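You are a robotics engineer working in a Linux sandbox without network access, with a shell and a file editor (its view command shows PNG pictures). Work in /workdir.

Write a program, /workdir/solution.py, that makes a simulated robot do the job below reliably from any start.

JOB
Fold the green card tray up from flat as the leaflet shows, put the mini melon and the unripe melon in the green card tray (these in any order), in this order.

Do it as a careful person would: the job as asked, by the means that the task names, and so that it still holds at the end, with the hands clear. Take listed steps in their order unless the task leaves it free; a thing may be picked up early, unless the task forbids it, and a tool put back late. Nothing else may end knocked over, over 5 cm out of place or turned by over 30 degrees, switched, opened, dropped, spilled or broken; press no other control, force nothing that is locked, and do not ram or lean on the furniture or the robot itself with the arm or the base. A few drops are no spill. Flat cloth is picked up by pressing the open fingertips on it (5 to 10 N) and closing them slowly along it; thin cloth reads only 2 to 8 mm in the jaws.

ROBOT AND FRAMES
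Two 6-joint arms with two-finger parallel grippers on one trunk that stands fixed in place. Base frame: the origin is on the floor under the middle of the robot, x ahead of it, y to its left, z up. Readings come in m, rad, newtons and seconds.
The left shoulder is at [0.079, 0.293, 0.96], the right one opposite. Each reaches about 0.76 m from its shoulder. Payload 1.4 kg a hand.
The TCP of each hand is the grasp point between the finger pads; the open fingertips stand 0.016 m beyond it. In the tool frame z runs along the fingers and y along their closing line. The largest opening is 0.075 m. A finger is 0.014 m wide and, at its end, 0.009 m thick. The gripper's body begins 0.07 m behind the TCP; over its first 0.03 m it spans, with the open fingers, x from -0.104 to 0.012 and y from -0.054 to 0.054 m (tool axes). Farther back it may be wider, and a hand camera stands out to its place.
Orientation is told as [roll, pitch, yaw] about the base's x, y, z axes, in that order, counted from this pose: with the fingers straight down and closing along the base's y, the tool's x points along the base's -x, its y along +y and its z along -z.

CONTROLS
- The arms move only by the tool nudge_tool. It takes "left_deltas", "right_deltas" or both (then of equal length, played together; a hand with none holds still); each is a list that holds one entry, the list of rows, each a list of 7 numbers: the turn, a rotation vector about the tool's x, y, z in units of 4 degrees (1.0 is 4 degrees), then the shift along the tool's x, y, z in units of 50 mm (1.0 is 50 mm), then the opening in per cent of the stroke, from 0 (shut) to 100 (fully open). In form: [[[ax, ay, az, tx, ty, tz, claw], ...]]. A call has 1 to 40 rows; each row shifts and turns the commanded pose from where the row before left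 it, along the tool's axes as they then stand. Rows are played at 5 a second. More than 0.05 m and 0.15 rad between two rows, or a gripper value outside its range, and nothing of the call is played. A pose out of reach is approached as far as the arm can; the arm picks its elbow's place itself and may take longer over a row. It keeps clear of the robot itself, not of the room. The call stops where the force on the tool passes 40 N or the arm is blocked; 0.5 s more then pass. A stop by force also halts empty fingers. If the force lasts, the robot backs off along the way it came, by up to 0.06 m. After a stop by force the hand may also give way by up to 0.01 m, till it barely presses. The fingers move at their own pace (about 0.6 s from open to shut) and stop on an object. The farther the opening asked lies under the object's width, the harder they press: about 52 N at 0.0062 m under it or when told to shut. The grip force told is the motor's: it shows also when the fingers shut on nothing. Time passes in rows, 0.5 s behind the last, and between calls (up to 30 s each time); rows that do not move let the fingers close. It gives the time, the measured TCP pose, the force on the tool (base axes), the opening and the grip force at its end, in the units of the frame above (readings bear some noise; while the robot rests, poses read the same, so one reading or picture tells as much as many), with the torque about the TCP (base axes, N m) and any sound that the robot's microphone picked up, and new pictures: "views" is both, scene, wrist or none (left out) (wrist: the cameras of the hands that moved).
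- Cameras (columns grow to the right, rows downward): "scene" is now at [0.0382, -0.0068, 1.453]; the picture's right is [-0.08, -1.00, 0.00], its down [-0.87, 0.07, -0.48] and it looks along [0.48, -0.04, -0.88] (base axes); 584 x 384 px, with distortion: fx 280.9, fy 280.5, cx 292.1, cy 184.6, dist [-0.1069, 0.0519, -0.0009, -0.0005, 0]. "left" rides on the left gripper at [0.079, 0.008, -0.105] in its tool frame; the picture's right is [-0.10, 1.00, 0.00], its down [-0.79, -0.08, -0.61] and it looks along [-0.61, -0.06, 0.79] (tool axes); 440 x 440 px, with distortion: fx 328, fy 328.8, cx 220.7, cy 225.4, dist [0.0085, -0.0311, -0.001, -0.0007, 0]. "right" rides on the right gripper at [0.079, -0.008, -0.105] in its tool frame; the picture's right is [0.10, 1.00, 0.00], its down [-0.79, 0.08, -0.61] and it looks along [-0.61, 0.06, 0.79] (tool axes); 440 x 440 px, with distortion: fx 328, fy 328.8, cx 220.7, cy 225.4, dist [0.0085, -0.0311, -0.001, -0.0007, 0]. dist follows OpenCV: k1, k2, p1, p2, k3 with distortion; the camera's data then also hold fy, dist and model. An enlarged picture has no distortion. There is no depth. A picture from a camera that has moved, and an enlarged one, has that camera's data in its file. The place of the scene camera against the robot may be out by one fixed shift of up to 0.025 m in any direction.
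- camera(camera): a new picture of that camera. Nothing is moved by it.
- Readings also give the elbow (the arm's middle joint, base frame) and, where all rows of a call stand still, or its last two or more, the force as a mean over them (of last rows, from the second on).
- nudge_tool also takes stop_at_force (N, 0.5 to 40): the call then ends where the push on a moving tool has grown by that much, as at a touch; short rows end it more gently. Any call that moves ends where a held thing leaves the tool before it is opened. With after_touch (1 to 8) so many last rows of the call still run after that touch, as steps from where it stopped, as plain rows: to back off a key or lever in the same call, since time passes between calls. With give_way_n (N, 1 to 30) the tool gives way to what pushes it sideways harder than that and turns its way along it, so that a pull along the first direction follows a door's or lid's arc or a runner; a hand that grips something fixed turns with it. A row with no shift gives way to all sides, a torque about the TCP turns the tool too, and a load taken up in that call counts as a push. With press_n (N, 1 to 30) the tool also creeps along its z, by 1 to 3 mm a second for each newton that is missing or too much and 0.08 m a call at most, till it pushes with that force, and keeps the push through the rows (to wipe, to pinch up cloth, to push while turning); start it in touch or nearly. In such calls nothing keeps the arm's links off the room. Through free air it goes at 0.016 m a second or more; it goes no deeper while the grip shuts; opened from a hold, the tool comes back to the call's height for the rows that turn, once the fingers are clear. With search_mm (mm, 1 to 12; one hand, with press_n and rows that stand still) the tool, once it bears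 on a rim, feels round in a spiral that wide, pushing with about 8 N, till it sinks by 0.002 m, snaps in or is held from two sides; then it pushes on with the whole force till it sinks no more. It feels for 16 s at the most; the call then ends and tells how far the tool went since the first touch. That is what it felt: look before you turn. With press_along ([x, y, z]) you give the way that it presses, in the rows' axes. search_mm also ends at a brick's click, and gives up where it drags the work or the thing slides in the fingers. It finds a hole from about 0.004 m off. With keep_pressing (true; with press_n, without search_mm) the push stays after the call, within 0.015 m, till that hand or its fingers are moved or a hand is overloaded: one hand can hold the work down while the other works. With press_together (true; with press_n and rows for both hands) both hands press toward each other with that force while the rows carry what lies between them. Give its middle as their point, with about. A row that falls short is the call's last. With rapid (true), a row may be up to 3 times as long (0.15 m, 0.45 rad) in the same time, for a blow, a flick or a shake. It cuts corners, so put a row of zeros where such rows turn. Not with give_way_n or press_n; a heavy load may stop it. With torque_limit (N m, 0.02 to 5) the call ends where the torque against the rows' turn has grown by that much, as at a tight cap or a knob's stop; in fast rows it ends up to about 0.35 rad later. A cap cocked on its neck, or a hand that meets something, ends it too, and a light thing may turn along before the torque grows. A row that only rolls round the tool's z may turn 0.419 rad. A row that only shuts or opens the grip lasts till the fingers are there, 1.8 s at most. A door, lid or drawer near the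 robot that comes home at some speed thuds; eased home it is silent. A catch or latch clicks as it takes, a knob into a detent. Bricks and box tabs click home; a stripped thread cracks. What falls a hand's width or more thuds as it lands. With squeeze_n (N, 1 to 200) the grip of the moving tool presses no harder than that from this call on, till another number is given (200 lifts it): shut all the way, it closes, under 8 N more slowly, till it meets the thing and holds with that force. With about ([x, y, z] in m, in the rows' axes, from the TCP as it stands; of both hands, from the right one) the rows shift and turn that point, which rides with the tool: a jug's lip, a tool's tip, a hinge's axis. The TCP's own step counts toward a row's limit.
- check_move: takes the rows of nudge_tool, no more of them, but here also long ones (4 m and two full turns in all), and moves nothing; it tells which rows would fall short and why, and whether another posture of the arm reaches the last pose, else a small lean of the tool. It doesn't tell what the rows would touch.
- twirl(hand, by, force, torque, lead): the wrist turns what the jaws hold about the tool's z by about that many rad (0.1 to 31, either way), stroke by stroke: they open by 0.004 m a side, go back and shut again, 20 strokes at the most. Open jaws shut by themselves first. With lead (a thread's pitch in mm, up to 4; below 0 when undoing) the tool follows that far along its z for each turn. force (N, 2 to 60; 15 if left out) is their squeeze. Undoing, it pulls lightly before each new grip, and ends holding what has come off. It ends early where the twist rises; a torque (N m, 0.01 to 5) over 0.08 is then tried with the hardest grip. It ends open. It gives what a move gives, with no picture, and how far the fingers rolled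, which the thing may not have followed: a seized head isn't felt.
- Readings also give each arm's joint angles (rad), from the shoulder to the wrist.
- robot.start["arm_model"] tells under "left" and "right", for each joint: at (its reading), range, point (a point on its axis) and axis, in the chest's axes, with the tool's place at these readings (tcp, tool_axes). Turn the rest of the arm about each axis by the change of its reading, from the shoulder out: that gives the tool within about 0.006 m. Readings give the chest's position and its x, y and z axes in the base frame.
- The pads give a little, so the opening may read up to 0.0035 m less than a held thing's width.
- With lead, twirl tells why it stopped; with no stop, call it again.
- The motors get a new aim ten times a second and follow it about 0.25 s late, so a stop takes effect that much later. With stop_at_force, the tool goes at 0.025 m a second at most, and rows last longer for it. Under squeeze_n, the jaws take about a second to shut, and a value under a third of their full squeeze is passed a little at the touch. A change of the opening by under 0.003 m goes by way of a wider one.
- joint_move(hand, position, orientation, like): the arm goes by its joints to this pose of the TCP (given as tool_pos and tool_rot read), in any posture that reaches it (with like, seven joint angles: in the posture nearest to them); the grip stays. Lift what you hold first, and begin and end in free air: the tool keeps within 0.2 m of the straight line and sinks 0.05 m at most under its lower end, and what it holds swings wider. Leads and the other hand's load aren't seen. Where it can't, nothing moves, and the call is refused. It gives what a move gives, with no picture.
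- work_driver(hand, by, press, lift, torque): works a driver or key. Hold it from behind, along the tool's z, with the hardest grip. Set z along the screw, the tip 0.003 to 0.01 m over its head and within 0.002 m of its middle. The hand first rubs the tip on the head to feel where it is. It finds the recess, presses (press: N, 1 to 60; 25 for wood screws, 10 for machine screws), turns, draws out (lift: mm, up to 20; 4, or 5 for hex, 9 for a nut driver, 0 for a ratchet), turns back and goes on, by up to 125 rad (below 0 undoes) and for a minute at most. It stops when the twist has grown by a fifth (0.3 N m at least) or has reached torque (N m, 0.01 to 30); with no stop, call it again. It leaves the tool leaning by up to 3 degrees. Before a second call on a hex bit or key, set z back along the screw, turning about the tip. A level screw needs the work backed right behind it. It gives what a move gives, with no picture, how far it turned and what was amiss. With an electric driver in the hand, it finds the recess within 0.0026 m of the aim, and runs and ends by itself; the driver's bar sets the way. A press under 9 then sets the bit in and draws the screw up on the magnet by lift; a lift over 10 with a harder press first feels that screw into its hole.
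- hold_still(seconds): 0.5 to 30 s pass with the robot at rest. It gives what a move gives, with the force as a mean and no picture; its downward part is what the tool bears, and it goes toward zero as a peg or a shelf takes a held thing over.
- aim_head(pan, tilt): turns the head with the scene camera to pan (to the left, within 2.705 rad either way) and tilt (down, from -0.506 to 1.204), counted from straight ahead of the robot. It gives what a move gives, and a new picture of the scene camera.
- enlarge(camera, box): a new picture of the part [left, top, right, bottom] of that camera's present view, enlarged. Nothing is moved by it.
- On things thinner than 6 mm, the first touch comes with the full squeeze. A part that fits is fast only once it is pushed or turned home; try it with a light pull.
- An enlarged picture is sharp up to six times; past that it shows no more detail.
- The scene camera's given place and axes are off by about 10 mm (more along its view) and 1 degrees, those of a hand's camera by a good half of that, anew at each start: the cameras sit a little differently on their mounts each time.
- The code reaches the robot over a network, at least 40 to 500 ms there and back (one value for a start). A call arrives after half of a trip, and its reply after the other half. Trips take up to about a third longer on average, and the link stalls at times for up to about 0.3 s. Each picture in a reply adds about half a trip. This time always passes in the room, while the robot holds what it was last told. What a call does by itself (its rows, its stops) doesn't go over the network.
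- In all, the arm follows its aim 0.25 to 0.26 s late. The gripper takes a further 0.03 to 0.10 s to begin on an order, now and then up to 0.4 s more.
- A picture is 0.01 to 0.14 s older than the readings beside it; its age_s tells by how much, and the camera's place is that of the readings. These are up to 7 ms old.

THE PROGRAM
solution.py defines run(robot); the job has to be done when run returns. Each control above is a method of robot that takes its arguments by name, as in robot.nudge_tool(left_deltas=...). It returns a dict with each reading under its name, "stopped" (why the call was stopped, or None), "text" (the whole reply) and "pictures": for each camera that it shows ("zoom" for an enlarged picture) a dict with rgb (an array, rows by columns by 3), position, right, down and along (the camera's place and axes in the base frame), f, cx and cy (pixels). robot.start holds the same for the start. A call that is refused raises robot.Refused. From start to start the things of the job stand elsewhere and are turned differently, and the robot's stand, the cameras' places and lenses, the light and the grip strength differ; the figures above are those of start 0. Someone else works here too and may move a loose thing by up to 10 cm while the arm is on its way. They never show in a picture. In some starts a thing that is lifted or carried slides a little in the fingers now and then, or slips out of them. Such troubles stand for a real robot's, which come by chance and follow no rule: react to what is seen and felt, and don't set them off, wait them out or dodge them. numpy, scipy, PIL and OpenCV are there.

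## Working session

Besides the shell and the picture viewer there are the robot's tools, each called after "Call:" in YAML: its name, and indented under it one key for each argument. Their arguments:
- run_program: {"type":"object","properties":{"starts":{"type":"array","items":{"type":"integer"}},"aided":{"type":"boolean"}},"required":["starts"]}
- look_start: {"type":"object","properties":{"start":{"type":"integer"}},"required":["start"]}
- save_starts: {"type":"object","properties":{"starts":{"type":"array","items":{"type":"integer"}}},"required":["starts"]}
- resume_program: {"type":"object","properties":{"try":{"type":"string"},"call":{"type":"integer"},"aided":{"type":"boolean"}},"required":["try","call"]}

Start 0 reads:
clock: 0.0
left_tool_pos: [0.3579, 0.167, 0.9558]
left_tool_rot: [0.005, 0.0, -0.005]
left_wrist_force: [-1.0, 0.1, 1.0]
left_ft_torque: [0.01, 0.0, -0.02]
left_gripper_width: 0.0747
left_finger_force: 0.1
left_joint angles: [0.375, 0.37, 0.0, 1.48, 1.295, 1.576, 0.368]
left_elbow: [0.1681, 0.2563, 1.2074]
right_tool_pos: [0.3428, -0.1953, 0.9559]
right_tool_rot: [0.005, 0.002, 0.004]
right_wrist_force: [0.9, -0.7, -0.3]
right_ft_torque: [0.0, -0.01, 0.05]
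right_gripper_width: 0.0749
right_finger_force: 0.0
right_joint angles: [0.307, 0.274, 0.0, 1.609, 1.258, 1.566, 0.304]
right_elbow: [0.1457, -0.2731, 1.2141]
chest position: [0.0, -0.0001, 0.9598]
chest axes: [[1.0, 0.0, 0.0], [0.0, 1.0, 0.0], [0.0, 0.0, 1.0]]
head pan, tilt: [-0.08, 1.068]
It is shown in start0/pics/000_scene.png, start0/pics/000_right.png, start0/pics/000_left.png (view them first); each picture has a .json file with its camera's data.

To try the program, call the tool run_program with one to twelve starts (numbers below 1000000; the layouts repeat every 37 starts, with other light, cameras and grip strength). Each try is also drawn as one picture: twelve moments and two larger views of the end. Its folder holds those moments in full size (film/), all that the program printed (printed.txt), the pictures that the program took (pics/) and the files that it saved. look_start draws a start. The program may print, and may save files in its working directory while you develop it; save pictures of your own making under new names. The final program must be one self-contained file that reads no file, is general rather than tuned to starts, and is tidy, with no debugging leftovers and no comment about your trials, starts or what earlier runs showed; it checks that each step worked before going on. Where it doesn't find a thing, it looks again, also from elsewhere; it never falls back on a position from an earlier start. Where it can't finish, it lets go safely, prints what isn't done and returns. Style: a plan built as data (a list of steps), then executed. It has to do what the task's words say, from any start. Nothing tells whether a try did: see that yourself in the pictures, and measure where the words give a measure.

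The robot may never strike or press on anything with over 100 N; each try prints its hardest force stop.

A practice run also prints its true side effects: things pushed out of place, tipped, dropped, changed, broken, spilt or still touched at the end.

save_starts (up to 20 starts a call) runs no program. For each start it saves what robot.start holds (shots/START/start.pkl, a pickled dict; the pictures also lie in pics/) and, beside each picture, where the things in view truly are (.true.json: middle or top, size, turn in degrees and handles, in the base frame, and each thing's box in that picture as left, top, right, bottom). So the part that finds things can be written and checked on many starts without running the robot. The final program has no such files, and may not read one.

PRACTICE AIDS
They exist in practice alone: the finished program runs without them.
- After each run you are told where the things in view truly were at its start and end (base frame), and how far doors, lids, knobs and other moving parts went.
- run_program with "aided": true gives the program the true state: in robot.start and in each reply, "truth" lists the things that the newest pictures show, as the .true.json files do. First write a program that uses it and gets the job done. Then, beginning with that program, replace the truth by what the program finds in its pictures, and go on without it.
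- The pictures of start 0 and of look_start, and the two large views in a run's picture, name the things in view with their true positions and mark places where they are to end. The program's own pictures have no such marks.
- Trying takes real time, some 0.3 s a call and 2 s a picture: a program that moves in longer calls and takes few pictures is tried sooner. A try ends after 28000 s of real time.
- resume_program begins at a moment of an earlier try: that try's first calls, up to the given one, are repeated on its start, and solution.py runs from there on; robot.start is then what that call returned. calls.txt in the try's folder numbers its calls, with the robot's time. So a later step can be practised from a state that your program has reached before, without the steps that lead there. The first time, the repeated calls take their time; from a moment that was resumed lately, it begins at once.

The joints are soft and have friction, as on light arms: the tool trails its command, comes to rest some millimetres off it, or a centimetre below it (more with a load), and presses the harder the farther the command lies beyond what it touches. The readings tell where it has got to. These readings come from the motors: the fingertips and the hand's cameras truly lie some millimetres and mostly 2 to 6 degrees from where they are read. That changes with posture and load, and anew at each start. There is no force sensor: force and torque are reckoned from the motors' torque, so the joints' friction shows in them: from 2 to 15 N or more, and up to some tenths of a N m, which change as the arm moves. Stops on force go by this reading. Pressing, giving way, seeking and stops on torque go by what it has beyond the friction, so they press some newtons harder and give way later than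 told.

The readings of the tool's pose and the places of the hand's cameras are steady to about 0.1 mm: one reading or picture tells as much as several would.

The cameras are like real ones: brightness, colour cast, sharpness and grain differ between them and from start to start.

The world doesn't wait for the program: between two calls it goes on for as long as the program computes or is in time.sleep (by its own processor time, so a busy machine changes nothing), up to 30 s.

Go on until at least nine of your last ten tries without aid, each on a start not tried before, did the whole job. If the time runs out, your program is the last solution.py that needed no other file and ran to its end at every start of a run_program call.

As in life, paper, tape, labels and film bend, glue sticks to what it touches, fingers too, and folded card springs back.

```bash
cd /workdir; ls -laR . | head -50; cat start0/pics/*.json
```

```text
.:
total 16
drwxr-xr-x  4 agent agent 4096 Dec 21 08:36 .
drwxr-xr-x 22 root  root  4096 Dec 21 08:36 ..
drwxr-xr-x  2 agent agent 4096 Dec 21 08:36 pics
drwxr-xr-x  3 agent agent 4096 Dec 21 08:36 start0

./pics:
total 8
drwxr-xr-x 2 agent agent 4096 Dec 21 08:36 .
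drwxr-xr-x 4 agent agent 4096 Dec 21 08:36 ..

./start0:
total 12
drwxr-xr-x 3 agent agent 4096 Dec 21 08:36 .
drwxr-xr-x 4 agent agent 4096 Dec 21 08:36 ..
drwxr-xr-x 2 agent agent 4096 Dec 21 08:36 pics

./start0/pics:
total 772
drwxr-xr-x 2 agent agent   4096 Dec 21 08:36 .
drwxr-xr-x 3 agent agent   4096 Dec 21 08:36 ..
-rw-r--r-- 1 agent agent    275 Jan  1  1970 000_left.json
-rw-r--r-- 1 agent agent 232345 Jan  1  1970 000_left.png
-rw-r--r-- 1 agent agent    277 Jan  1  1970 000_right.json
-rw-r--r-- 1 agent agent 235855 Jan  1  1970 000_right.png
-rw-r--r-- 1 agent agent    278 Jan  1  1970 000_scene.json
-rw-r--r-- 1 agent agent 297439 Jan  1  1970 000_scene.png
{"position": [0.2796, 0.1736, 1.0606], "right": [0.1042, 0.9946, 0.007], "down": [0.7877, -0.0868, 0.61], "along": [0.6072, -0.0582, -0.7925], "f": 328.0, "cx": 220.7, "cy": 225.4, "fy": 328.8, "dist": [0.0085, -0.0311, -0.001, -0.0007, 0], "model": "radial", "age_s": 0.018}{"position": [0.2637, -0.2044, 1.0608], "right": [-0.1008, 0.9949, 0.0064], "down": [0.7883, 0.0759, 0.6106], "along": [0.607, 0.0666, -0.7919], "f": 328.0, "cx": 220.7, "cy": 225.4, "fy": 328.8, "dist": [0.0085, -0.0311, -0.001, -0.0007, 0], "model": "radial", "age_s": 0.016}{"position": [0.0382, -0.0068, 1.453], "right": [-0.0795, -0.9968, 0.0], "down": [-0.8739, 0.0697, -0.4811], "along": [0.4796, -0.0383, -0.8767], "f": 280.9, "cx": 292.1, "cy": 184.6, "fy": 280.5, "dist": [-0.1069, 0.0519, -0.0009, -0.0005, 0], "model": "radial", "age_s": 0.03}
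```

View /workdir/start0/pics/000_scene.png

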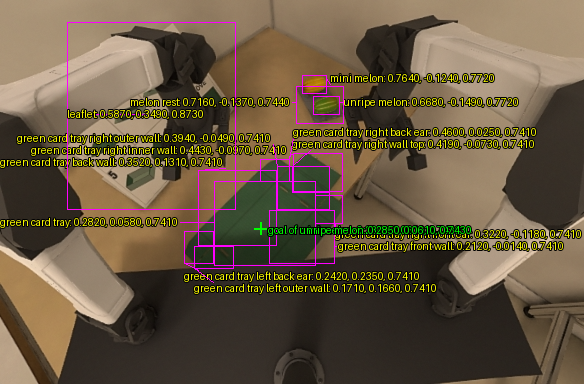

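View /workdir/start0/pics/000_right.png

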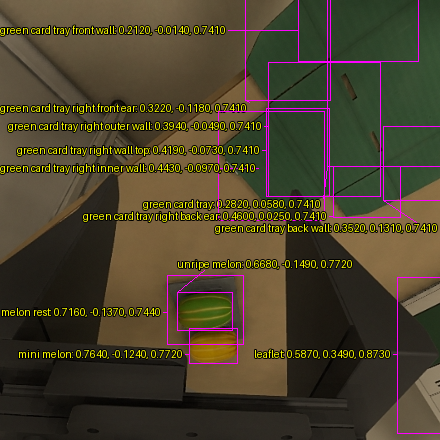

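View /workdir/start0/pics/000_left.png

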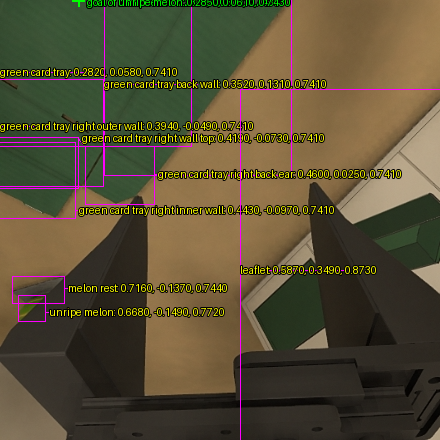

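Call:
save_starts:
  starts: [0,1,2,3,4,5,6,7,8,9,10,11,12,13,14,15,16,17,18,19]

```text
shots/0: start.pkl, pics/000_scene.true.json, pics/000_right.true.json, pics/000_left.true.json
shots/1: start.pkl, pics/000_scene.true.json, pics/000_right.true.json, pics/000_left.true.json
shots/2: start.pkl, pics/000_scene.true.json, pics/000_right.true.json, pics/000_left.true.json
shots/3: start.pkl, pics/000_scene.true.json, pics/000_right.true.json, pics/000_left.true.json
shots/4: start.pkl, pics/000_scene.true.json, pics/000_right.true.json, pics/000_left.true.json
shots/5: start.pkl, pics/000_scene.true.json, pics/000_right.true.json, pics/000_left.true.json
shots/6: start.pkl, pics/000_scene.true.json, pics/000_right.true.json, pics/000_left.true.json
shots/7: start.pkl, pics/000_scene.true.json, pics/000_right.true.json, pics/000_left.true.json
shots/8: start.pkl, pics/000_scene.true.json, pics/000_right.true.json, pics/000_left.true.json
shots/9: start.pkl, pics/000_scene.true.json, pics/000_right.true.json, pics/000_left.true.json
shots/10: start.pkl, pics/000_scene.true.json, pics/000_right.true.json, pics/000_left.true.json
shots/11: start.pkl, pics/000_scene.true.json, pics/000_right.true.json, pics/000_left.true.json
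shots/12: start.pkl, pics/000_scene.true.json, pics/000_right.true.json, pics/000_left.true.json
shots/13: start.pkl, pics/000_scene.true.json, pics/000_right.true.json, pics/000_left.true.json
shots/14: start.pkl, pics/000_scene.true.json, pics/000_right.true.json, pics/000_left.true.json
shots/15: start.pkl, pics/000_scene.true.json, pics/000_right.true.json, pics/000_left.true.json
shots/16: start.pkl, pics/000_scene.true.json, pics/000_right.true.json, pics/000_left.true.json
shots/17: start.pkl, pics/000_scene.true.json, pics/000_right.true.json, pics/000_left.true.json
shots/18: start.pkl, pics/000_scene.true.json, pics/000_right.true.json, pics/000_left.true.json
shots/19: start.pkl, pics/000_scene.true.json, pics/000_right.true.json, pics/000_left.true.json
```

```bash
cd /workdir; ls -R shots | head -40; nproc; free -g; python3 -c "import cv2,scipy,numpy;print(cv2.__version__,scipy.__version__,numpy.__version__)"; pip list 2>/dev/null
```

```text
shots:
0
1
10
11
12
13
14
15
16
17
18
19
2
3
4
5
6
7
8
9

shots/0:
pics
start.pkl

shots/0/pics:
000_left.json
000_left.png
000_left.true.json
000_right.json
000_right.png
000_right.true.json
000_scene.json
000_scene.png
000_scene.true.json

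shots/1:
pics
start.pkl
2
               total        used        free      shared  buff/cache   available
Mem:               3           0           3           0           0           3
Swap:              0           0           0
4.12.0 1.16.1 2.3.5
```

```bash
cd /workdir; python3 -c "
import json,pickle
d=json.load(open('shots/0/pics/000_scene.true.json'))
for t in (d if isinstance(d,list) else d.items()): print(t)
s=pickle.load(open('shots/0/start.pkl','rb'))
for k,v in s.items():
    if k=='pictures':
        for c,p in v.items(): print(c,{a:(b if a!='rgb' else b.shape) for a,b in p.items()})
    else: print(k,repr(v))
"
```

```text
('time_s', 0.0)
('things', [{'name': 'green card tray', 'centre': [0.282, 0.058, 0.741], 'size': [0.246, 0.138, 0.003], 'yaw': -44.0, 'tilt': 0, 'foot_top_z': [0.74, 0.743], 'box': [214, 181, 315, 265]}, {'name': 'mini melon', 'centre': [0.764, -0.124, 0.772], 'size': [0.079, 0.054, 0.054], 'yaw': 106.0, 'tilt': 1, 'foot_top_z': [0.744, 0.799], 'box': [302, 75, 326, 93]}, {'name': 'green card tray inside', 'top': [0.285, 0.061, 0.743], 'size': [0.202, 0.111], 'yaw': -44.0}, {'name': 'unripe melon', 'centre': [0.668, -0.149, 0.772], 'size': [0.079, 0.054, 0.054], 'yaw': -74.0, 'tilt': 1, 'foot_top_z': [0.744, 0.799], 'box': [313, 96, 339, 114]}, {'name': 'green card tray back wall', 'centre': [0.352, 0.131, 0.741], 'moves': 'turns', 'axis': [0.72, -0.69, 0.0], 'pivot': [0.33, 0.108, 0.741], 'now': 0.0, 'shut_open': [90.0, 0.0], 'box': [198, 170, 276, 245]}, {'name': 'green card tray right front ear', 'centre': [0.322, -0.118, 0.741], 'handles': [[0.343, -0.133, 0.741]], 'moves': 'turns', 'axis': [-0.69, -0.72, 0.0], 'pivot': [0.298, -0.098, 0.741], 'now': 0.0, 'shut_open': [90.0, 0.0], 'box': [315, 195, 342, 223]}, {'name': 'green card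 tray left back ear', 'centre': [0.242, 0.235, 0.741], 'handles': [[0.221, 0.25, 0.741]], 'moves': 'turns', 'axis': [0.69, 0.72, 0.0], 'pivot': [0.266, 0.215, 0.741], 'now': 0.0, 'shut_open': [90.0, 0.0], 'box': [184, 231, 213, 263]}, {'name': 'green card tray right inner wall', 'centre': [0.443, -0.097, 0.741], 'handles': [[0.46, -0.113, 0.741]], 'moves': 'turns', 'axis': [-0.69, -0.72, 0.0], 'pivot': [0.421, -0.076, 0.741], 'now': 0.0, 'shut_open': [90.0, 0.0], 'box': [293, 153, 342, 191]}, {'name': 'green card tray right wall top', 'centre': [0.419, -0.073, 0.741], 'moves': 'turns', 'axis': [-0.69, -0.72, 0.0], 'pivot': [0.416, -0.071, 0.741], 'now': 0.0, 'shut_open': [90.0, 0.0], 'box': [292, 166, 329, 192]}, {'name': 'green card tray right outer wall', 'centre': [0.394, -0.049, 0.741], 'moves': 'turns', 'axis': [-0.69, -0.72, 0.0], 'pivot': [0.371, -0.027, 0.741], 'now': 0.0, 'shut_open': [90.0, 0.0], 'box': [277, 166, 329, 209]}, {'name': 'green card tray right back ear', 'centre': [0.46, 0.025, 0.741], 'handles': [[0.476, 0.004, 0.741]], 'moves': 'turns', 'axis': [-0.69, -0.72, 0.0], 'pivot': [0.439, 0.048, 0.741], 'now': 0.0, 'shut_open': [90.0, 0.0], 'box': [260, 159, 289, 181]}, {'name': 'green card tray left outer wall', 'centre': [0.171, 0.166, 0.741], 'moves': 'turns', 'axis': [0.69, 0.72, 0.0], 'pivot': [0.193, 0.144, 0.741], 'now': 0.0, 'shut_open': [90.0, 0.0], 'box': [194, 246, 233, 268]}, {'name': 'green card tray front wall', 'centre': [0.212, -0.014, 0.741], 'moves': 'turns', 'axis': [-0.72, 0.69, 0.0], 'pivot': [0.234, 0.009, 0.741], 'now': 0.0, 'shut_open': [90.0, 0.0], 'box': [269, 210, 334, 263]}, {'name': 'leaflet', 'centre': [0.587, 0.349, 0.873], 'size': [0.42, 0.193, 0.265], 'yaw': -35.0, 'tilt': 0, 'foot_top_z': [0.74, 1.005], 'box': [67, 22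, 235, 209]}, {'name': 'melon rest', 'centre': [0.716, -0.137, 0.744], 'size': [0.1, 0.172, 0.009], 'yaw': 106.0, 'tilt': 0, 'foot_top_z': [0.74, 0.749], 'box': [296, 86, 343, 123]}])
stopped None
text 'clock: 0.0\nleft_tool_pos: [0.3579, 0.167, 0.9558]\nleft_tool_rot: [0.005, 0.0, -0.005]\nleft_wrist_force: [-1.0, 0.1, 1.0]\nleft_ft_torque: [0.01, 0.0, -0.02]\nleft_gripper_width: 0.0747\nleft_finger_force: 0.1\nleft_joint angles: [0.375, 0.37, 0.0, 1.48, 1.295, 1.576, 0.368]\nleft_elbow: [0.1681, 0.2563, 1.2074]\nright_tool_pos: [0.3428, -0.1953, 0.9559]\nright_tool_rot: [0.005, 0.002, 0.004]\nright_wrist_force: [0.9, -0.7, -0.3]\nright_ft_torque: [0.0, -0.01, 0.05]\nright_gripper_width: 0.0749\nright_finger_force: 0.0\nright_joint angles: [0.307, 0.274, 0.0, 1.609, 1.258, 1.566, 0.304]\nright_elbow: [0.1457, -0.2731, 1.2141]\nchest position: [0.0, -0.0001, 0.9598]\nchest axes: [[1.0, 0.0, 0.0], [0.0, 1.0, 0.0], [0.0, 0.0, 1.0]]\nhead pan, tilt: [-0.08, 1.068]'
clock 0.0
left_tool_pos [0.3579, 0.167, 0.9558]
left_tool_rot [0.005, 0.0, -0.005]
left_wrist_force [-1.0, 0.1, 1.0]
left_ft_torque [0.01, 0.0, -0.02]
left_gripper_width 0.0747
left_finger_force 0.1
left_joint angles [0.375, 0.37, 0.0, 1.48, 1.295, 1.576, 0.368]
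left_elbow [0.1681, 0.2563, 1.2074]
right_tool_pos [0.3428, -0.1953, 0.9559]
right_tool_rot [0.005, 0.002, 0.004]
right_wrist_force [0.9, -0.7, -0.3]
right_ft_torque [0.0, -0.01, 0.05]
right_gripper_width 0.0749
right_finger_force 0.0
right_joint angles [0.307, 0.274, 0.0, 1.609, 1.258, 1.566, 0.304]
right_elbow [0.1457, -0.2731, 1.2141]
chest position [0.0, -0.0001, 0.9598]
chest axes [[1.0, 0.0, 0.0], [0.0, 1.0, 0.0], [0.0, 0.0, 1.0]]
head pan, tilt [-0.08, 1.068]
scene {'position': array([ 0.0382, -0.0068,  1.453 ]), 'right': array([-0.0795, -0.9968,  0.    ]), 'down': array([-0.8739,  0.0697, -0.4811]), 'along': array([ 0.4796, -0.0383, -0.8767]), 'f': 280.9, 'cx': 292.1, 'cy': 184.6, 'fy': 280.5, 'dist': array([-0.1069,  0.0519, -0.0009, -0.0005,  0.    ]), 'model': 'radial', 'age_s': 0.03, 'rgb': (384, 584, 3)}
right {'position': array([ 0.2637, -0.2044,  1.0608]), 'right': array([-0.1008,  0.9949,  0.0064]), 'down': array([0.7883, 0.0759, 0.6106]), 'along': array([ 0.607 ,  0.0666, -0.7919]), 'f': 328.0, 'cx': 220.7, 'cy': 225.4, 'fy': 328.8, 'dist': array([ 0.0085, -0.0311, -0.001 , -0.0007,  0.    ]), 'model': 'radial', 'age_s': 0.016, 'rgb': (440, 440, 3)}
left {'position': array([0.2796, 0.1736, 1.0606]), 'right': array([0.1042, 0.9946, 0.007 ]), 'down': array([ 0.7877, -0.0868,  0.61  ]), 'along': array([ 0.6072, -0.0582, -0.7925]), 'f': 328.0, 'cx': 220.7, 'cy': 225.4, 'fy': 328.8, 'dist': array([ 0.0085, -0.0311, -0.001 , -0.0007,  0.    ]), 'model': 'radial', 'age_s': 0.018, 'rgb': (440, 440, 3)}
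arm_model {'left': {'at': [0.37455, 0.37071, 0.0, 1.47934, 1.29416, 1.57621, 0.36896], 'range': [[-2.58309, 3.01942], [-1.53589, 2.05949], [0.0, 0.0], [0.03491, 3.05433], [-1.53589, 1.53589], [0.03491, 3.10669], [-2.05949, 2.05949]], 'point': [[0.06, 0.3, -0.0409], [0.0786, 0.2927, 0.0], [0.0786, 0.2927, 0.0], [0.1676, 0.2577, 0.2461], [0.4022, 0.1655, 0.2362], [0.4388, 0.1511, 0.1621], [0.402, 0.1658, 0.1269]], 'axis': [[0.0, 0.0, -1.0], [0.3658, 0.9307, 0.0], [0.0, 0.0, 0.0], [0.3658, 0.9307, 0.0], [0.3658, 0.9307, 0.0], [0.9307, -0.3658, -0.0027], [0.0005, -0.006, 1.0]], 'slides': [False, False, False, False, False, False, False], 'tcp': [0.3579, 0.1668, -0.0041], 'tool_axes': [[-1.0, 0.0055, 0.0006], [0.0055, 1.0, 0.006], [-0.0005, 0.006, -1.0]]}, 'right': {'at': [0.30788, 0.27349, 0.0, 1.60902, 1.25856, 1.56539, 0.30369], 'range': [[-2.58309, 3.01942], [-1.53589, 2.05949], [0.0, 0.0], [0.03491, 3.05433], [-1.53589, 1.53589], [0.03491, 3.10669], [-2.05949, 2.05949]], 'point': [[0.06, -0.3, -0.0409], [0.0791, -0.2939, 0.0], [0.0791, -0.2939, 0.0], [0.147, -0.2723, 0.2542], [0.3868, -0.1961, 0.2362], [0.4245, -0.1841, 0.1622], [0.3868, -0.1959, 0.1269]], 'axis': [[0.0, 0.0, 1.0], [-0.303, 0.953, 0.0], [0.0, 0.0, 0.0], [-0.303, 0.953, 0.0], [-0.303, 0.953, 0.0], [-0.953, -0.303, -0.0005], [-0.0012, 0.0052, -1.0]], 'slides': [False, False, False, False, False, False, False], 'tcp': [0.3426, -0.1954, -0.0041], 'tool_axes': [[-1.0, -0.0043, 0.0011], [-0.0043, 1.0, 0.0052], [-0.0012, 0.0052, -1.0]]}}
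```

```bash
cd /workdir; mkdir -p v; python3 -c "
from PIL import Image
ims=[Image.open(f'shots/{i}/pics/000_scene.png') for i in range(20)]
for k in range(0,20,9):
  W=Image.new('RGB',(584*3,384*3))
  for j,im in enumerate(ims[k:k+9]): W.paste(im,(584*(j%3),384*(j//3)))
  W.save(f'v/m{k}.png')
Image.open('shots/0/pics/000_scene.png').resize((584*3,384*3),Image.LANCZOS).save('v/s0.png')
"
```

```text
(no output)
```

View /workdir/v/m0.png

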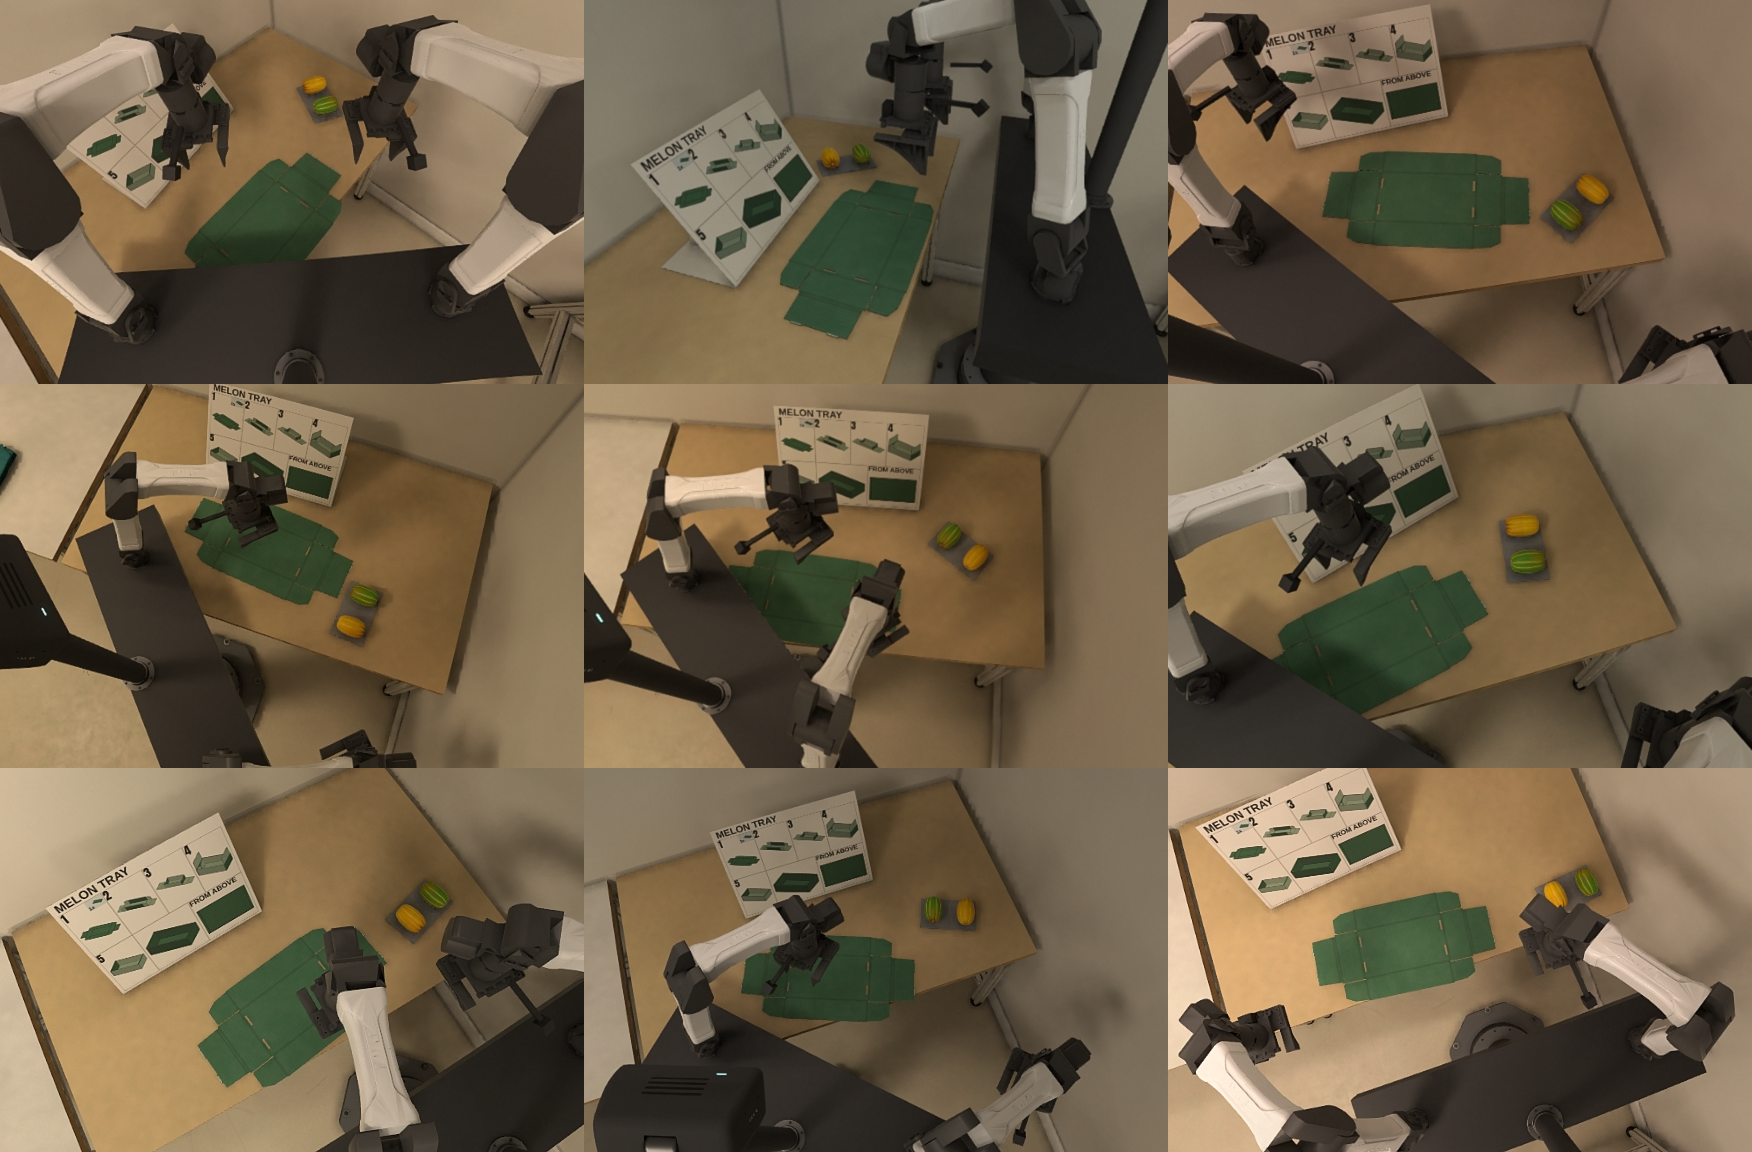

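View /workdir/v/m9.png

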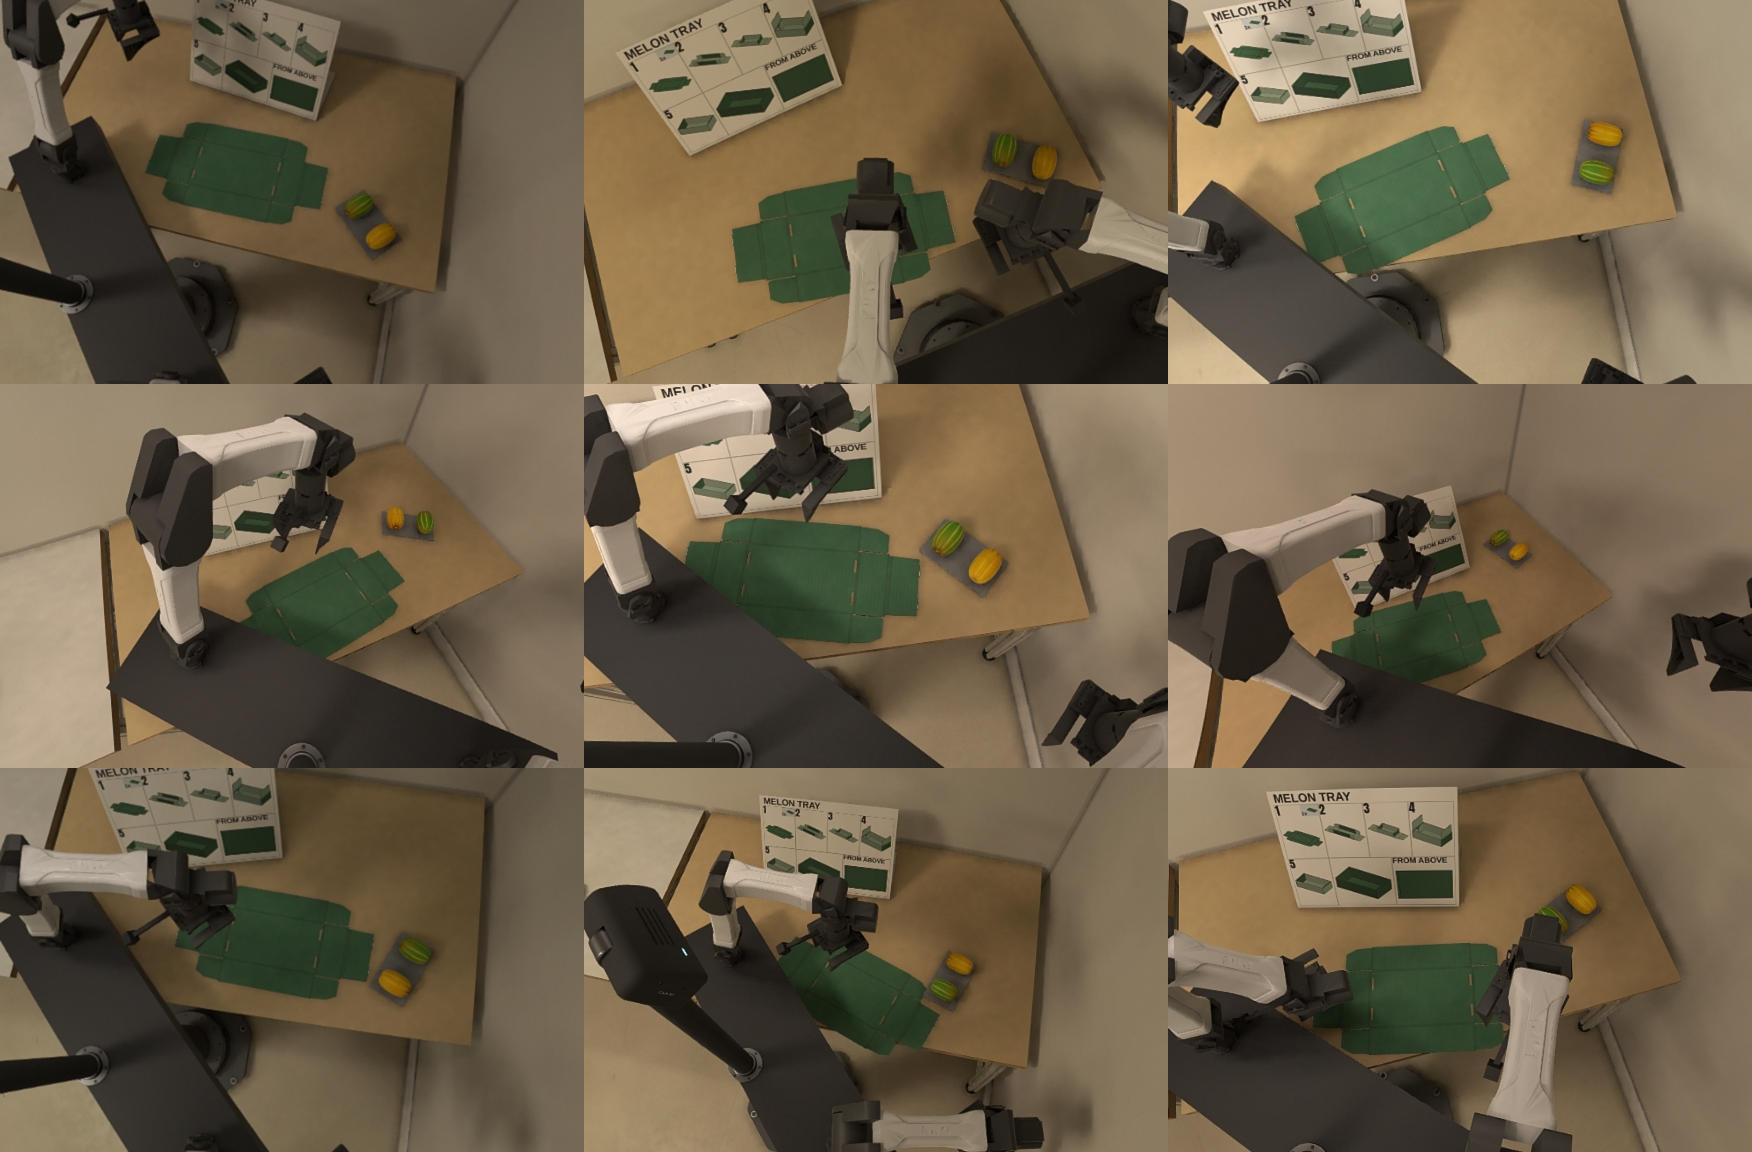

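Call:
save_starts:
  starts: [20,21,22,23,24,25,26,27,28,29,30,31,32,33,34,35,36]

```text
shots/20: start.pkl, pics/000_scene.true.json, pics/000_right.true.json, pics/000_left.true.json
shots/21: start.pkl, pics/000_scene.true.json, pics/000_right.true.json, pics/000_left.true.json
shots/22: start.pkl, pics/000_scene.true.json, pics/000_right.true.json, pics/000_left.true.json
shots/23: start.pkl, pics/000_scene.true.json, pics/000_right.true.json, pics/000_left.true.json
shots/24: start.pkl, pics/000_scene.true.json, pics/000_right.true.json, pics/000_left.true.json
shots/25: start.pkl, pics/000_scene.true.json, pics/000_right.true.json, pics/000_left.true.json
shots/26: start.pkl, pics/000_scene.true.json, pics/000_right.true.json, pics/000_left.true.json
shots/27: start.pkl, pics/000_scene.true.json, pics/000_right.true.json, pics/000_left.true.json
shots/28: start.pkl, pics/000_scene.true.json, pics/000_right.true.json, pics/000_left.true.json
shots/29: start.pkl, pics/000_scene.true.json, pics/000_right.true.json, pics/000_left.true.json
shots/30: start.pkl, pics/000_scene.true.json, pics/000_right.true.json, pics/000_left.true.json
shots/31: start.pkl, pics/000_scene.true.json, pics/000_right.true.json, pics/000_left.true.json
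shots/32: start.pkl, pics/000_scene.true.json, pics/000_right.true.json, pics/000_left.true.json
shots/33: start.pkl, pics/000_scene.true.json, pics/000_right.true.json, pics/000_left.true.json
shots/34: start.pkl, pics/000_scene.true.json, pics/000_right.true.json, pics/000_left.true.json
shots/35: start.pkl, pics/000_scene.true.json, pics/000_right.true.json, pics/000_left.true.json
shots/36: start.pkl, pics/000_scene.true.json, pics/000_right.true.json, pics/000_left.true.json
```

```bash
cd /workdir; cat > tab.py <<'E'
import json,pickle,glob,numpy as np
for i in range(37):
    T={}
    for c in ['scene','left','right']:
        for t in json.load(open(f'shots/{i}/pics/000_{c}.true.json'))['things']: T[t['name']]=t
    s=pickle.load(open(f'shots/{i}/start.pkl','rb'))
    g=lambda n:(T[n]['centre'][:2],T[n]['yaw']) if n in T else None
    p=s['pictures']['scene']
    print(i,'tray',T['green card tray']['centre'],T['green card tray']['yaw'],T['green card tray']['size'],'rest',g('melon rest'),'leaf',g('leaflet'),'cam',p['position'].round(2),p['f'],s['head pan, tilt'],s['chest position'][2], s['left_tool_pos'],s['right_tool_pos'])
E
python3 tab.py
```

```text
0 tray [0.282, 0.058, 0.741] -44.0 [0.246, 0.138, 0.003] rest ([0.716, -0.137], 106.0) leaf ([0.587, 0.349], -35.0) cam [ 0.04 -0.01  1.45] 280.9 [-0.08, 1.068] 0.9598 [0.3579, 0.167, 0.9558] [0.3428, -0.1953, 0.9559]Traceback (most recent call last):
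  File "/workdir/tab.py", line 9, in <module>
    print(i,'tray',T['green card tray']['centre'],T['green card tray']['yaw'],T['green card tray']['size'],'rest',g('melon rest'),'leaf',g('leaflet'),'cam',p['position'].round(2),p['f'],s['head pan, tilt'],s['chest position'][2], s['left_tool_pos'],s['right_tool_pos'])
                                                                                                                                                                                          ~^^^^^^^^^^^^^^^^^^
KeyError: 'head pan, tilt'
```

```bash
cd /workdir; sed -i "s/s\['head pan, tilt'\]/s.get('head pan, tilt')/; s/s\['chest position'\]\[2\]/s.get('chest position')/" tab.py; python3 tab.py; python3 -c "
import pickle
s=pickle.load(open('shots/1/start.pkl','rb'));print(s['text'])"
```

```text
0 tray [0.282, 0.058, 0.741] -44.0 [0.246, 0.138, 0.003] rest ([0.716, -0.137], 106.0) leaf ([0.587, 0.349], -35.0) cam [ 0.04 -0.01  1.45] 280.9 [-0.08, 1.068] [0.0, -0.0001, 0.9598] [0.3579, 0.167, 0.9558] [0.3428, -0.1953, 0.9559]
1 tray [0.43, 0.161, 0.741] -91.0 [0.246, 0.138, 0.003] rest None leaf None cam [0.22 0.76 1.3 ] 360.5 None [0.0002, 0.0001, 0.9602] [0.31, 0.1222, 0.9558] [0.3084, -0.1283, 0.9558]
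2 tray [0.429, 0.118, 0.741] 124.0 [0.246, 0.138, 0.003] rest None leaf ([0.556, 0.432], -39.0) cam [ 0.09 -0.26  1.76] 455.0 None [0.0, 0.0002, 0.9599] [0.2638, 0.4587, 0.9543] [0.2582, -0.467, 1.0036]
3 tray [0.418, 0.214, 0.741] -51.0 [0.246, 0.138, 0.003] rest None leaf None cam [ 0.24 -0.28  2.11] 478.9 None [0.0, -0.0001, 0.9601] [0.3375, 0.2054, 0.9557] [0.2879, -0.4194, 1.0044]
4 tray [0.295, 0.093, 0.741] -48.0 [0.246, 0.138, 0.003] rest None leaf ([0.632, 0.322], -44.0) cam [ 0.19 -0.32  2.05] 478.9 None [-0.0001, -0.0, 0.9601] [0.3068, 0.1301, 1.0134] [0.3085, -0.1279, 0.956]
5 tray [0.314, 0.112, 0.741] -33.0 [0.246, 0.138, 0.003] rest None leaf ([0.592, 0.311], -25.0) cam [ 0.12 -0.21  1.73] 462.5 None [-0.0, -0.0001, 0.96] [0.3574, 0.1695, 0.9562] [0.2728, -0.4446, 0.9911]
6 tray [0.481, 0.207, 0.741] -82.0 [0.246, 0.138, 0.003] rest None leaf None cam [0.32 0.31 1.78] 416.9 None [-0.0001, 0.0001, 0.9601] [0.3598, 0.1656, 0.956] [0.2646, -0.0706, 1.0081]
7 tray [0.395, 0.134, 0.741] -67.0 [0.246, 0.138, 0.003] rest None leaf None cam [ 0.08 -0.19  2.1 ] 478.9 None [-0.0, 0.0002, 0.9601] [0.3073, 0.1304, 0.9859] [0.2716, -0.4486, 0.9543]
8 tray [0.504, 0.197, 0.741] -97.0 [0.246, 0.138, 0.003] rest ([0.495, -0.304], -174.0) leaf None cam [0.32 0.08 1.84] 389.2 None [0.0001, -0.0001, 0.9599] [0.3286, 0.5228, 0.9541] [0.3075, -0.1301, 0.9559]
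9 tray [0.438, 0.131, 0.741] -44.0 [0.246, 0.138, 0.003] rest None leaf ([0.666, 0.372], -52.0) cam [ 0.3  -0.34  1.81] 411.6 None [0.0, -0.0, 0.9601] [0.3269, 0.5254, 0.953] [0.2634, -0.4653, 0.9556]
10 tray [0.463, 0.218, 0.741] -101.0 [0.246, 0.138, 0.003] rest ([0.477, -0.251], -38.0) leaf None cam [0.26 0.18 1.8 ] 454.8 None [0.0003, 0.0, 0.9602] [0.3595, 0.1652, 0.9557] [0.2645, -0.0668, 0.9862]
11 tray [0.393, 0.092, 0.741] -30.0 [0.246, 0.138, 0.003] rest None leaf ([0.55, 0.432], -43.0) cam [ 0.29 -0.17  1.86] 473.6 None [0.0001, -0.0002, 0.9598] [0.2706, 0.4459, 1.0117] [0.249, -0.4774, 0.9552]
12 tray [0.329, 0.086, 0.741] -38.0 [0.246, 0.138, 0.003] rest None leaf ([0.543, 0.374], -51.0) cam [0.03 0.03 1.46] 274.1 [0.408, 1.045] [0.0001, -0.0001, 0.9601] [0.3576, 0.1695, 0.9556] [0.2676, -0.4558, 0.955]
13 tray [0.297, 0.147, 0.741] -58.0 [0.246, 0.138, 0.003] rest None leaf ([0.479, 0.338], -45.0) cam [ 0.13 -0.18  1.73] 478.9 None [-0.0, 0.0002, 0.96] [0.3538, 0.1775, 0.9557] [0.2776, -0.4394, 0.955]
14 tray [0.303, 0.242, 0.741] -56.0 [0.246, 0.138, 0.003] rest None leaf ([0.539, 0.374], -47.0) cam [0.05 0.03 1.47] 243.9 [0.272, 0.902] [-0.0001, 0.0001, 0.9601] [0.3055, 0.2514, 0.9557] [0.3005, -0.3896, 0.9573]
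15 tray [0.472, 0.01, 0.741] -48.0 [0.246, 0.138, 0.003] rest None leaf ([0.5, 0.372], -32.0) cam [ 0.39 -0.24  1.83] 430.9 None [-0.0001, 0.0001, 0.96] [0.3216, 0.0903, 0.956] [0.2321, -0.4953, 0.9899]
16 tray [0.316, 0.059, 0.742] -63.0 [0.246, 0.138, 0.003] rest None leaf None cam [ 0.11 -0.39  2.09] 478.9 None [-0.0, -0.0, 0.96] [0.2587, 0.0866, 1.0101] [0.2635, -0.4579, 0.9869]
17 tray [0.363, 0.018, 0.741] -58.0 [0.246, 0.138, 0.003] rest None leaf None cam [ 0.16 -0.2   1.69] 419.9 None [0.0001, 0.0002, 0.9601] [0.2361, 0.2555, 0.8196] [0.3401, -0.1997, 0.9558]
18 tray [0.357, 0.153, 0.741] -55.0 [0.246, 0.138, 0.003] rest None leaf None cam [ 0.22 -0.2   2.2 ] 478.9 None [-0.0001, 0.0002, 0.96] [0.3456, 0.1936, 0.9556] [0.272, -0.4455, 0.9556]
19 tray [0.516, 0.258, 0.741] -112.0 [0.246, 0.138, 0.003] rest ([0.567, -0.171], 38.0) leaf None cam [0.27 0.19 1.79] 445.8 None [0.0, -0.0, 0.9601] [0.2338, 0.4948, 0.9761] [0.2646, -0.0668, 1.007]
20 tray [0.383, 0.185, 0.741] -40.0 [0.246, 0.138, 0.003] rest None leaf None cam [ 0.22 -0.31  2.08] 478.9 None [0.0002, 0.0, 0.9599] [0.2959, 0.1558, 0.9876] [0.2743, -0.4469, 1.0143]
21 tray [0.41, 0.066, 0.741] -60.0 [0.246, 0.138, 0.003] rest None leaf ([0.526, 0.331], -36.0) cam [ 0.13 -0.05  1.63] 386.1 None [0.0, -0.0002, 0.9599] [0.364, 0.2203, 0.9558] [0.3064, -0.1328, 0.9916]
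22 tray [0.344, 0.055, 0.741] -61.0 [0.246, 0.138, 0.003] rest None leaf ([0.503, 0.378], -55.0) cam [-0.4   0.13  1.46] 478.9 None [-0.0, -0.0002, 0.9599] [0.3123, 0.1216, 0.9556] [0.3114, -0.5409, 0.9562]
23 tray [0.335, 0.077, 0.741] -44.0 [0.246, 0.138, 0.003] rest None leaf None cam [ 0.15 -0.49  2.07] 478.9 None [0.0, 0.0001, 0.9601] [0.308, 0.1276, 1.0015] [0.3153, -0.5362, 0.9558]
24 tray [0.369, 0.105, 0.741] -47.0 [0.246, 0.138, 0.003] rest None leaf ([0.539, 0.312], -48.0) cam [ 0.05 -0.01  1.46] 273.2 [-0.086, 0.939] [-0.0, 0.0002, 0.9599] [0.3168, 0.1059, 0.956] [0.2548, -0.4711, 0.9911]
25 tray [0.274, 0.144, 0.741] -77.0 [0.246, 0.138, 0.003] rest None leaf ([0.555, 0.335], -58.0) cam [0.02 0.03 1.45] 267.5 [0.401, 1.164] [0.0003, -0.0001, 0.9601] [0.3408, 0.1989, 0.9562] [0.2766, -0.4377, 0.9819]
26 tray [0.473, 0.189, 0.741] -79.0 [0.246, 0.138, 0.003] rest None leaf None cam [0.36 0.39 1.69] 301.6 None [0.0001, 0.0, 0.9601] [0.358, 0.1653, 0.9567] [0.2646, -0.067, 1.005]
27 tray [0.359, 0.165, 0.741] -20.0 [0.246, 0.138, 0.003] rest None leaf None cam [ 0.34 -0.08  1.78] 467.2 None [0.0, 0.0002, 0.9601] [0.2974, 0.1544, 0.9783] [0.2812, -0.4316, 0.9834]
28 tray [0.43, 0.0, 0.741] -40.0 [0.246, 0.138, 0.003] rest None leaf None cam [ 0.26 -0.27  1.75] 457.7 None [-0.0, 0.0, 0.9603] [0.2792, 0.4307, 1.0057] [0.3358, -0.2068, 0.9559]
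29 tray [0.408, 0.117, 0.741] -32.0 [0.246, 0.138, 0.003] rest None leaf None cam [ 0.6  -0.27  1.74] 289.3 None [-0.0002, 0.0, 0.96] [0.294, 0.1611, 0.9847] [0.36, -0.1627, 0.9557]
30 tray [0.322, 0.105, 0.741] -34.0 [0.246, 0.138, 0.003] rest None leaf None cam [ 0.35 -0.11  1.84] 387.4 None [-0.0001, -0.0001, 0.96] [0.2998, 0.1458, 1.0187] [0.2604, -0.4593, 1.0136]
31 tray [0.354, 0.09, 0.741] -59.0 [0.246, 0.138, 0.003] rest None leaf ([0.527, 0.305], -50.0) cam [0.04 0.01 1.46] 333.7 [0.12, 1.04] [-0.0, -0.0, 0.96] [0.3085, 0.1279, 0.9557] [0.2503, -0.4766, 0.9551]
32 tray [0.462, 0.202, 0.741] -105.0 [0.246, 0.138, 0.003] rest ([0.483, -0.257], -28.0) leaf None cam [ 0.26 -0.06  1.79] 478.9 None [0.0, 0.0, 0.9601] [0.256, 0.4735, 0.9556] [0.3106, -0.1226, 0.9562]
33 tray [0.295, 0.147, 0.741] -30.0 [0.246, 0.138, 0.003] rest None leaf ([0.552, 0.432], -30.0) cam [ 0.55 -0.19  1.77] 292.6 None [0.0, -0.0001, 0.9599] [0.3369, 0.2084, 0.9555] [0.2739, -0.4452, 0.9559]
34 tray [0.355, 0.251, 0.741] -13.0 [0.246, 0.138, 0.003] rest None leaf None cam [ 0.5  -0.23  1.75] 364.8 None [0.0001, 0.0002, 0.9599] [0.324, 0.2278, 1.0195] [0.2974, -0.4057, 0.9554]
35 tray [0.451, -0.001, 0.741] -31.0 [0.246, 0.138, 0.003] rest ([0.696, -0.248], -100.0) leaf None cam [ 0.26 -0.24  1.78] 478.9 None [0.0, -0.0001, 0.96] [0.2861, 0.4234, 1.0044] [0.3453, -0.2625, 0.9784]
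36 tray [0.311, 0.123, 0.741] -60.0 [0.246, 0.138, 0.003] rest None leaf None cam [ 0.17 -0.32  2.09] 478.9 None [0.0, -0.0, 0.96] [0.3057, 0.1374, 0.956] [0.2779, -0.4405, 0.9548]
clock: 0.0
left_tool_pos: [0.31, 0.1222, 0.9558]
left_tool_rot: [-0.007, 0.002, -0.005]
left_wrist_force: [-0.4, 0.0, 0.0]
left_ft_torque: [0.01, 0.03, 0.01]
left_gripper_width: 0.0753
left_finger_force: 0.0
left_joint angles: [0.541, 0.274, 0.0, 1.607, 1.257, 1.564, 0.536]
left_elbow: [0.1392, 0.2533, 1.2152]
right_tool_pos: [0.3084, -0.1283, 0.9558]
right_tool_rot: [0.009, -0.003, 0.003]
right_wrist_force: [0.1, 0.1, 0.0]
right_ft_torque: [0.01, 0.0, 0.0]
right_gripper_width: 0.075
right_finger_force: 0.0
right_joint angles: [0.527, 0.251, 0.0, 1.637, 1.246, 1.564, 0.525]
right_elbow: [0.1348, -0.256, 1.2175]
chest position: [0.0002, 0.0001, 0.9602]
chest axes: [[1.0, 0.0004, 0.0], [-0.0004, 1.0, 0.0], [0.0, 0.0, 1.0]]
```

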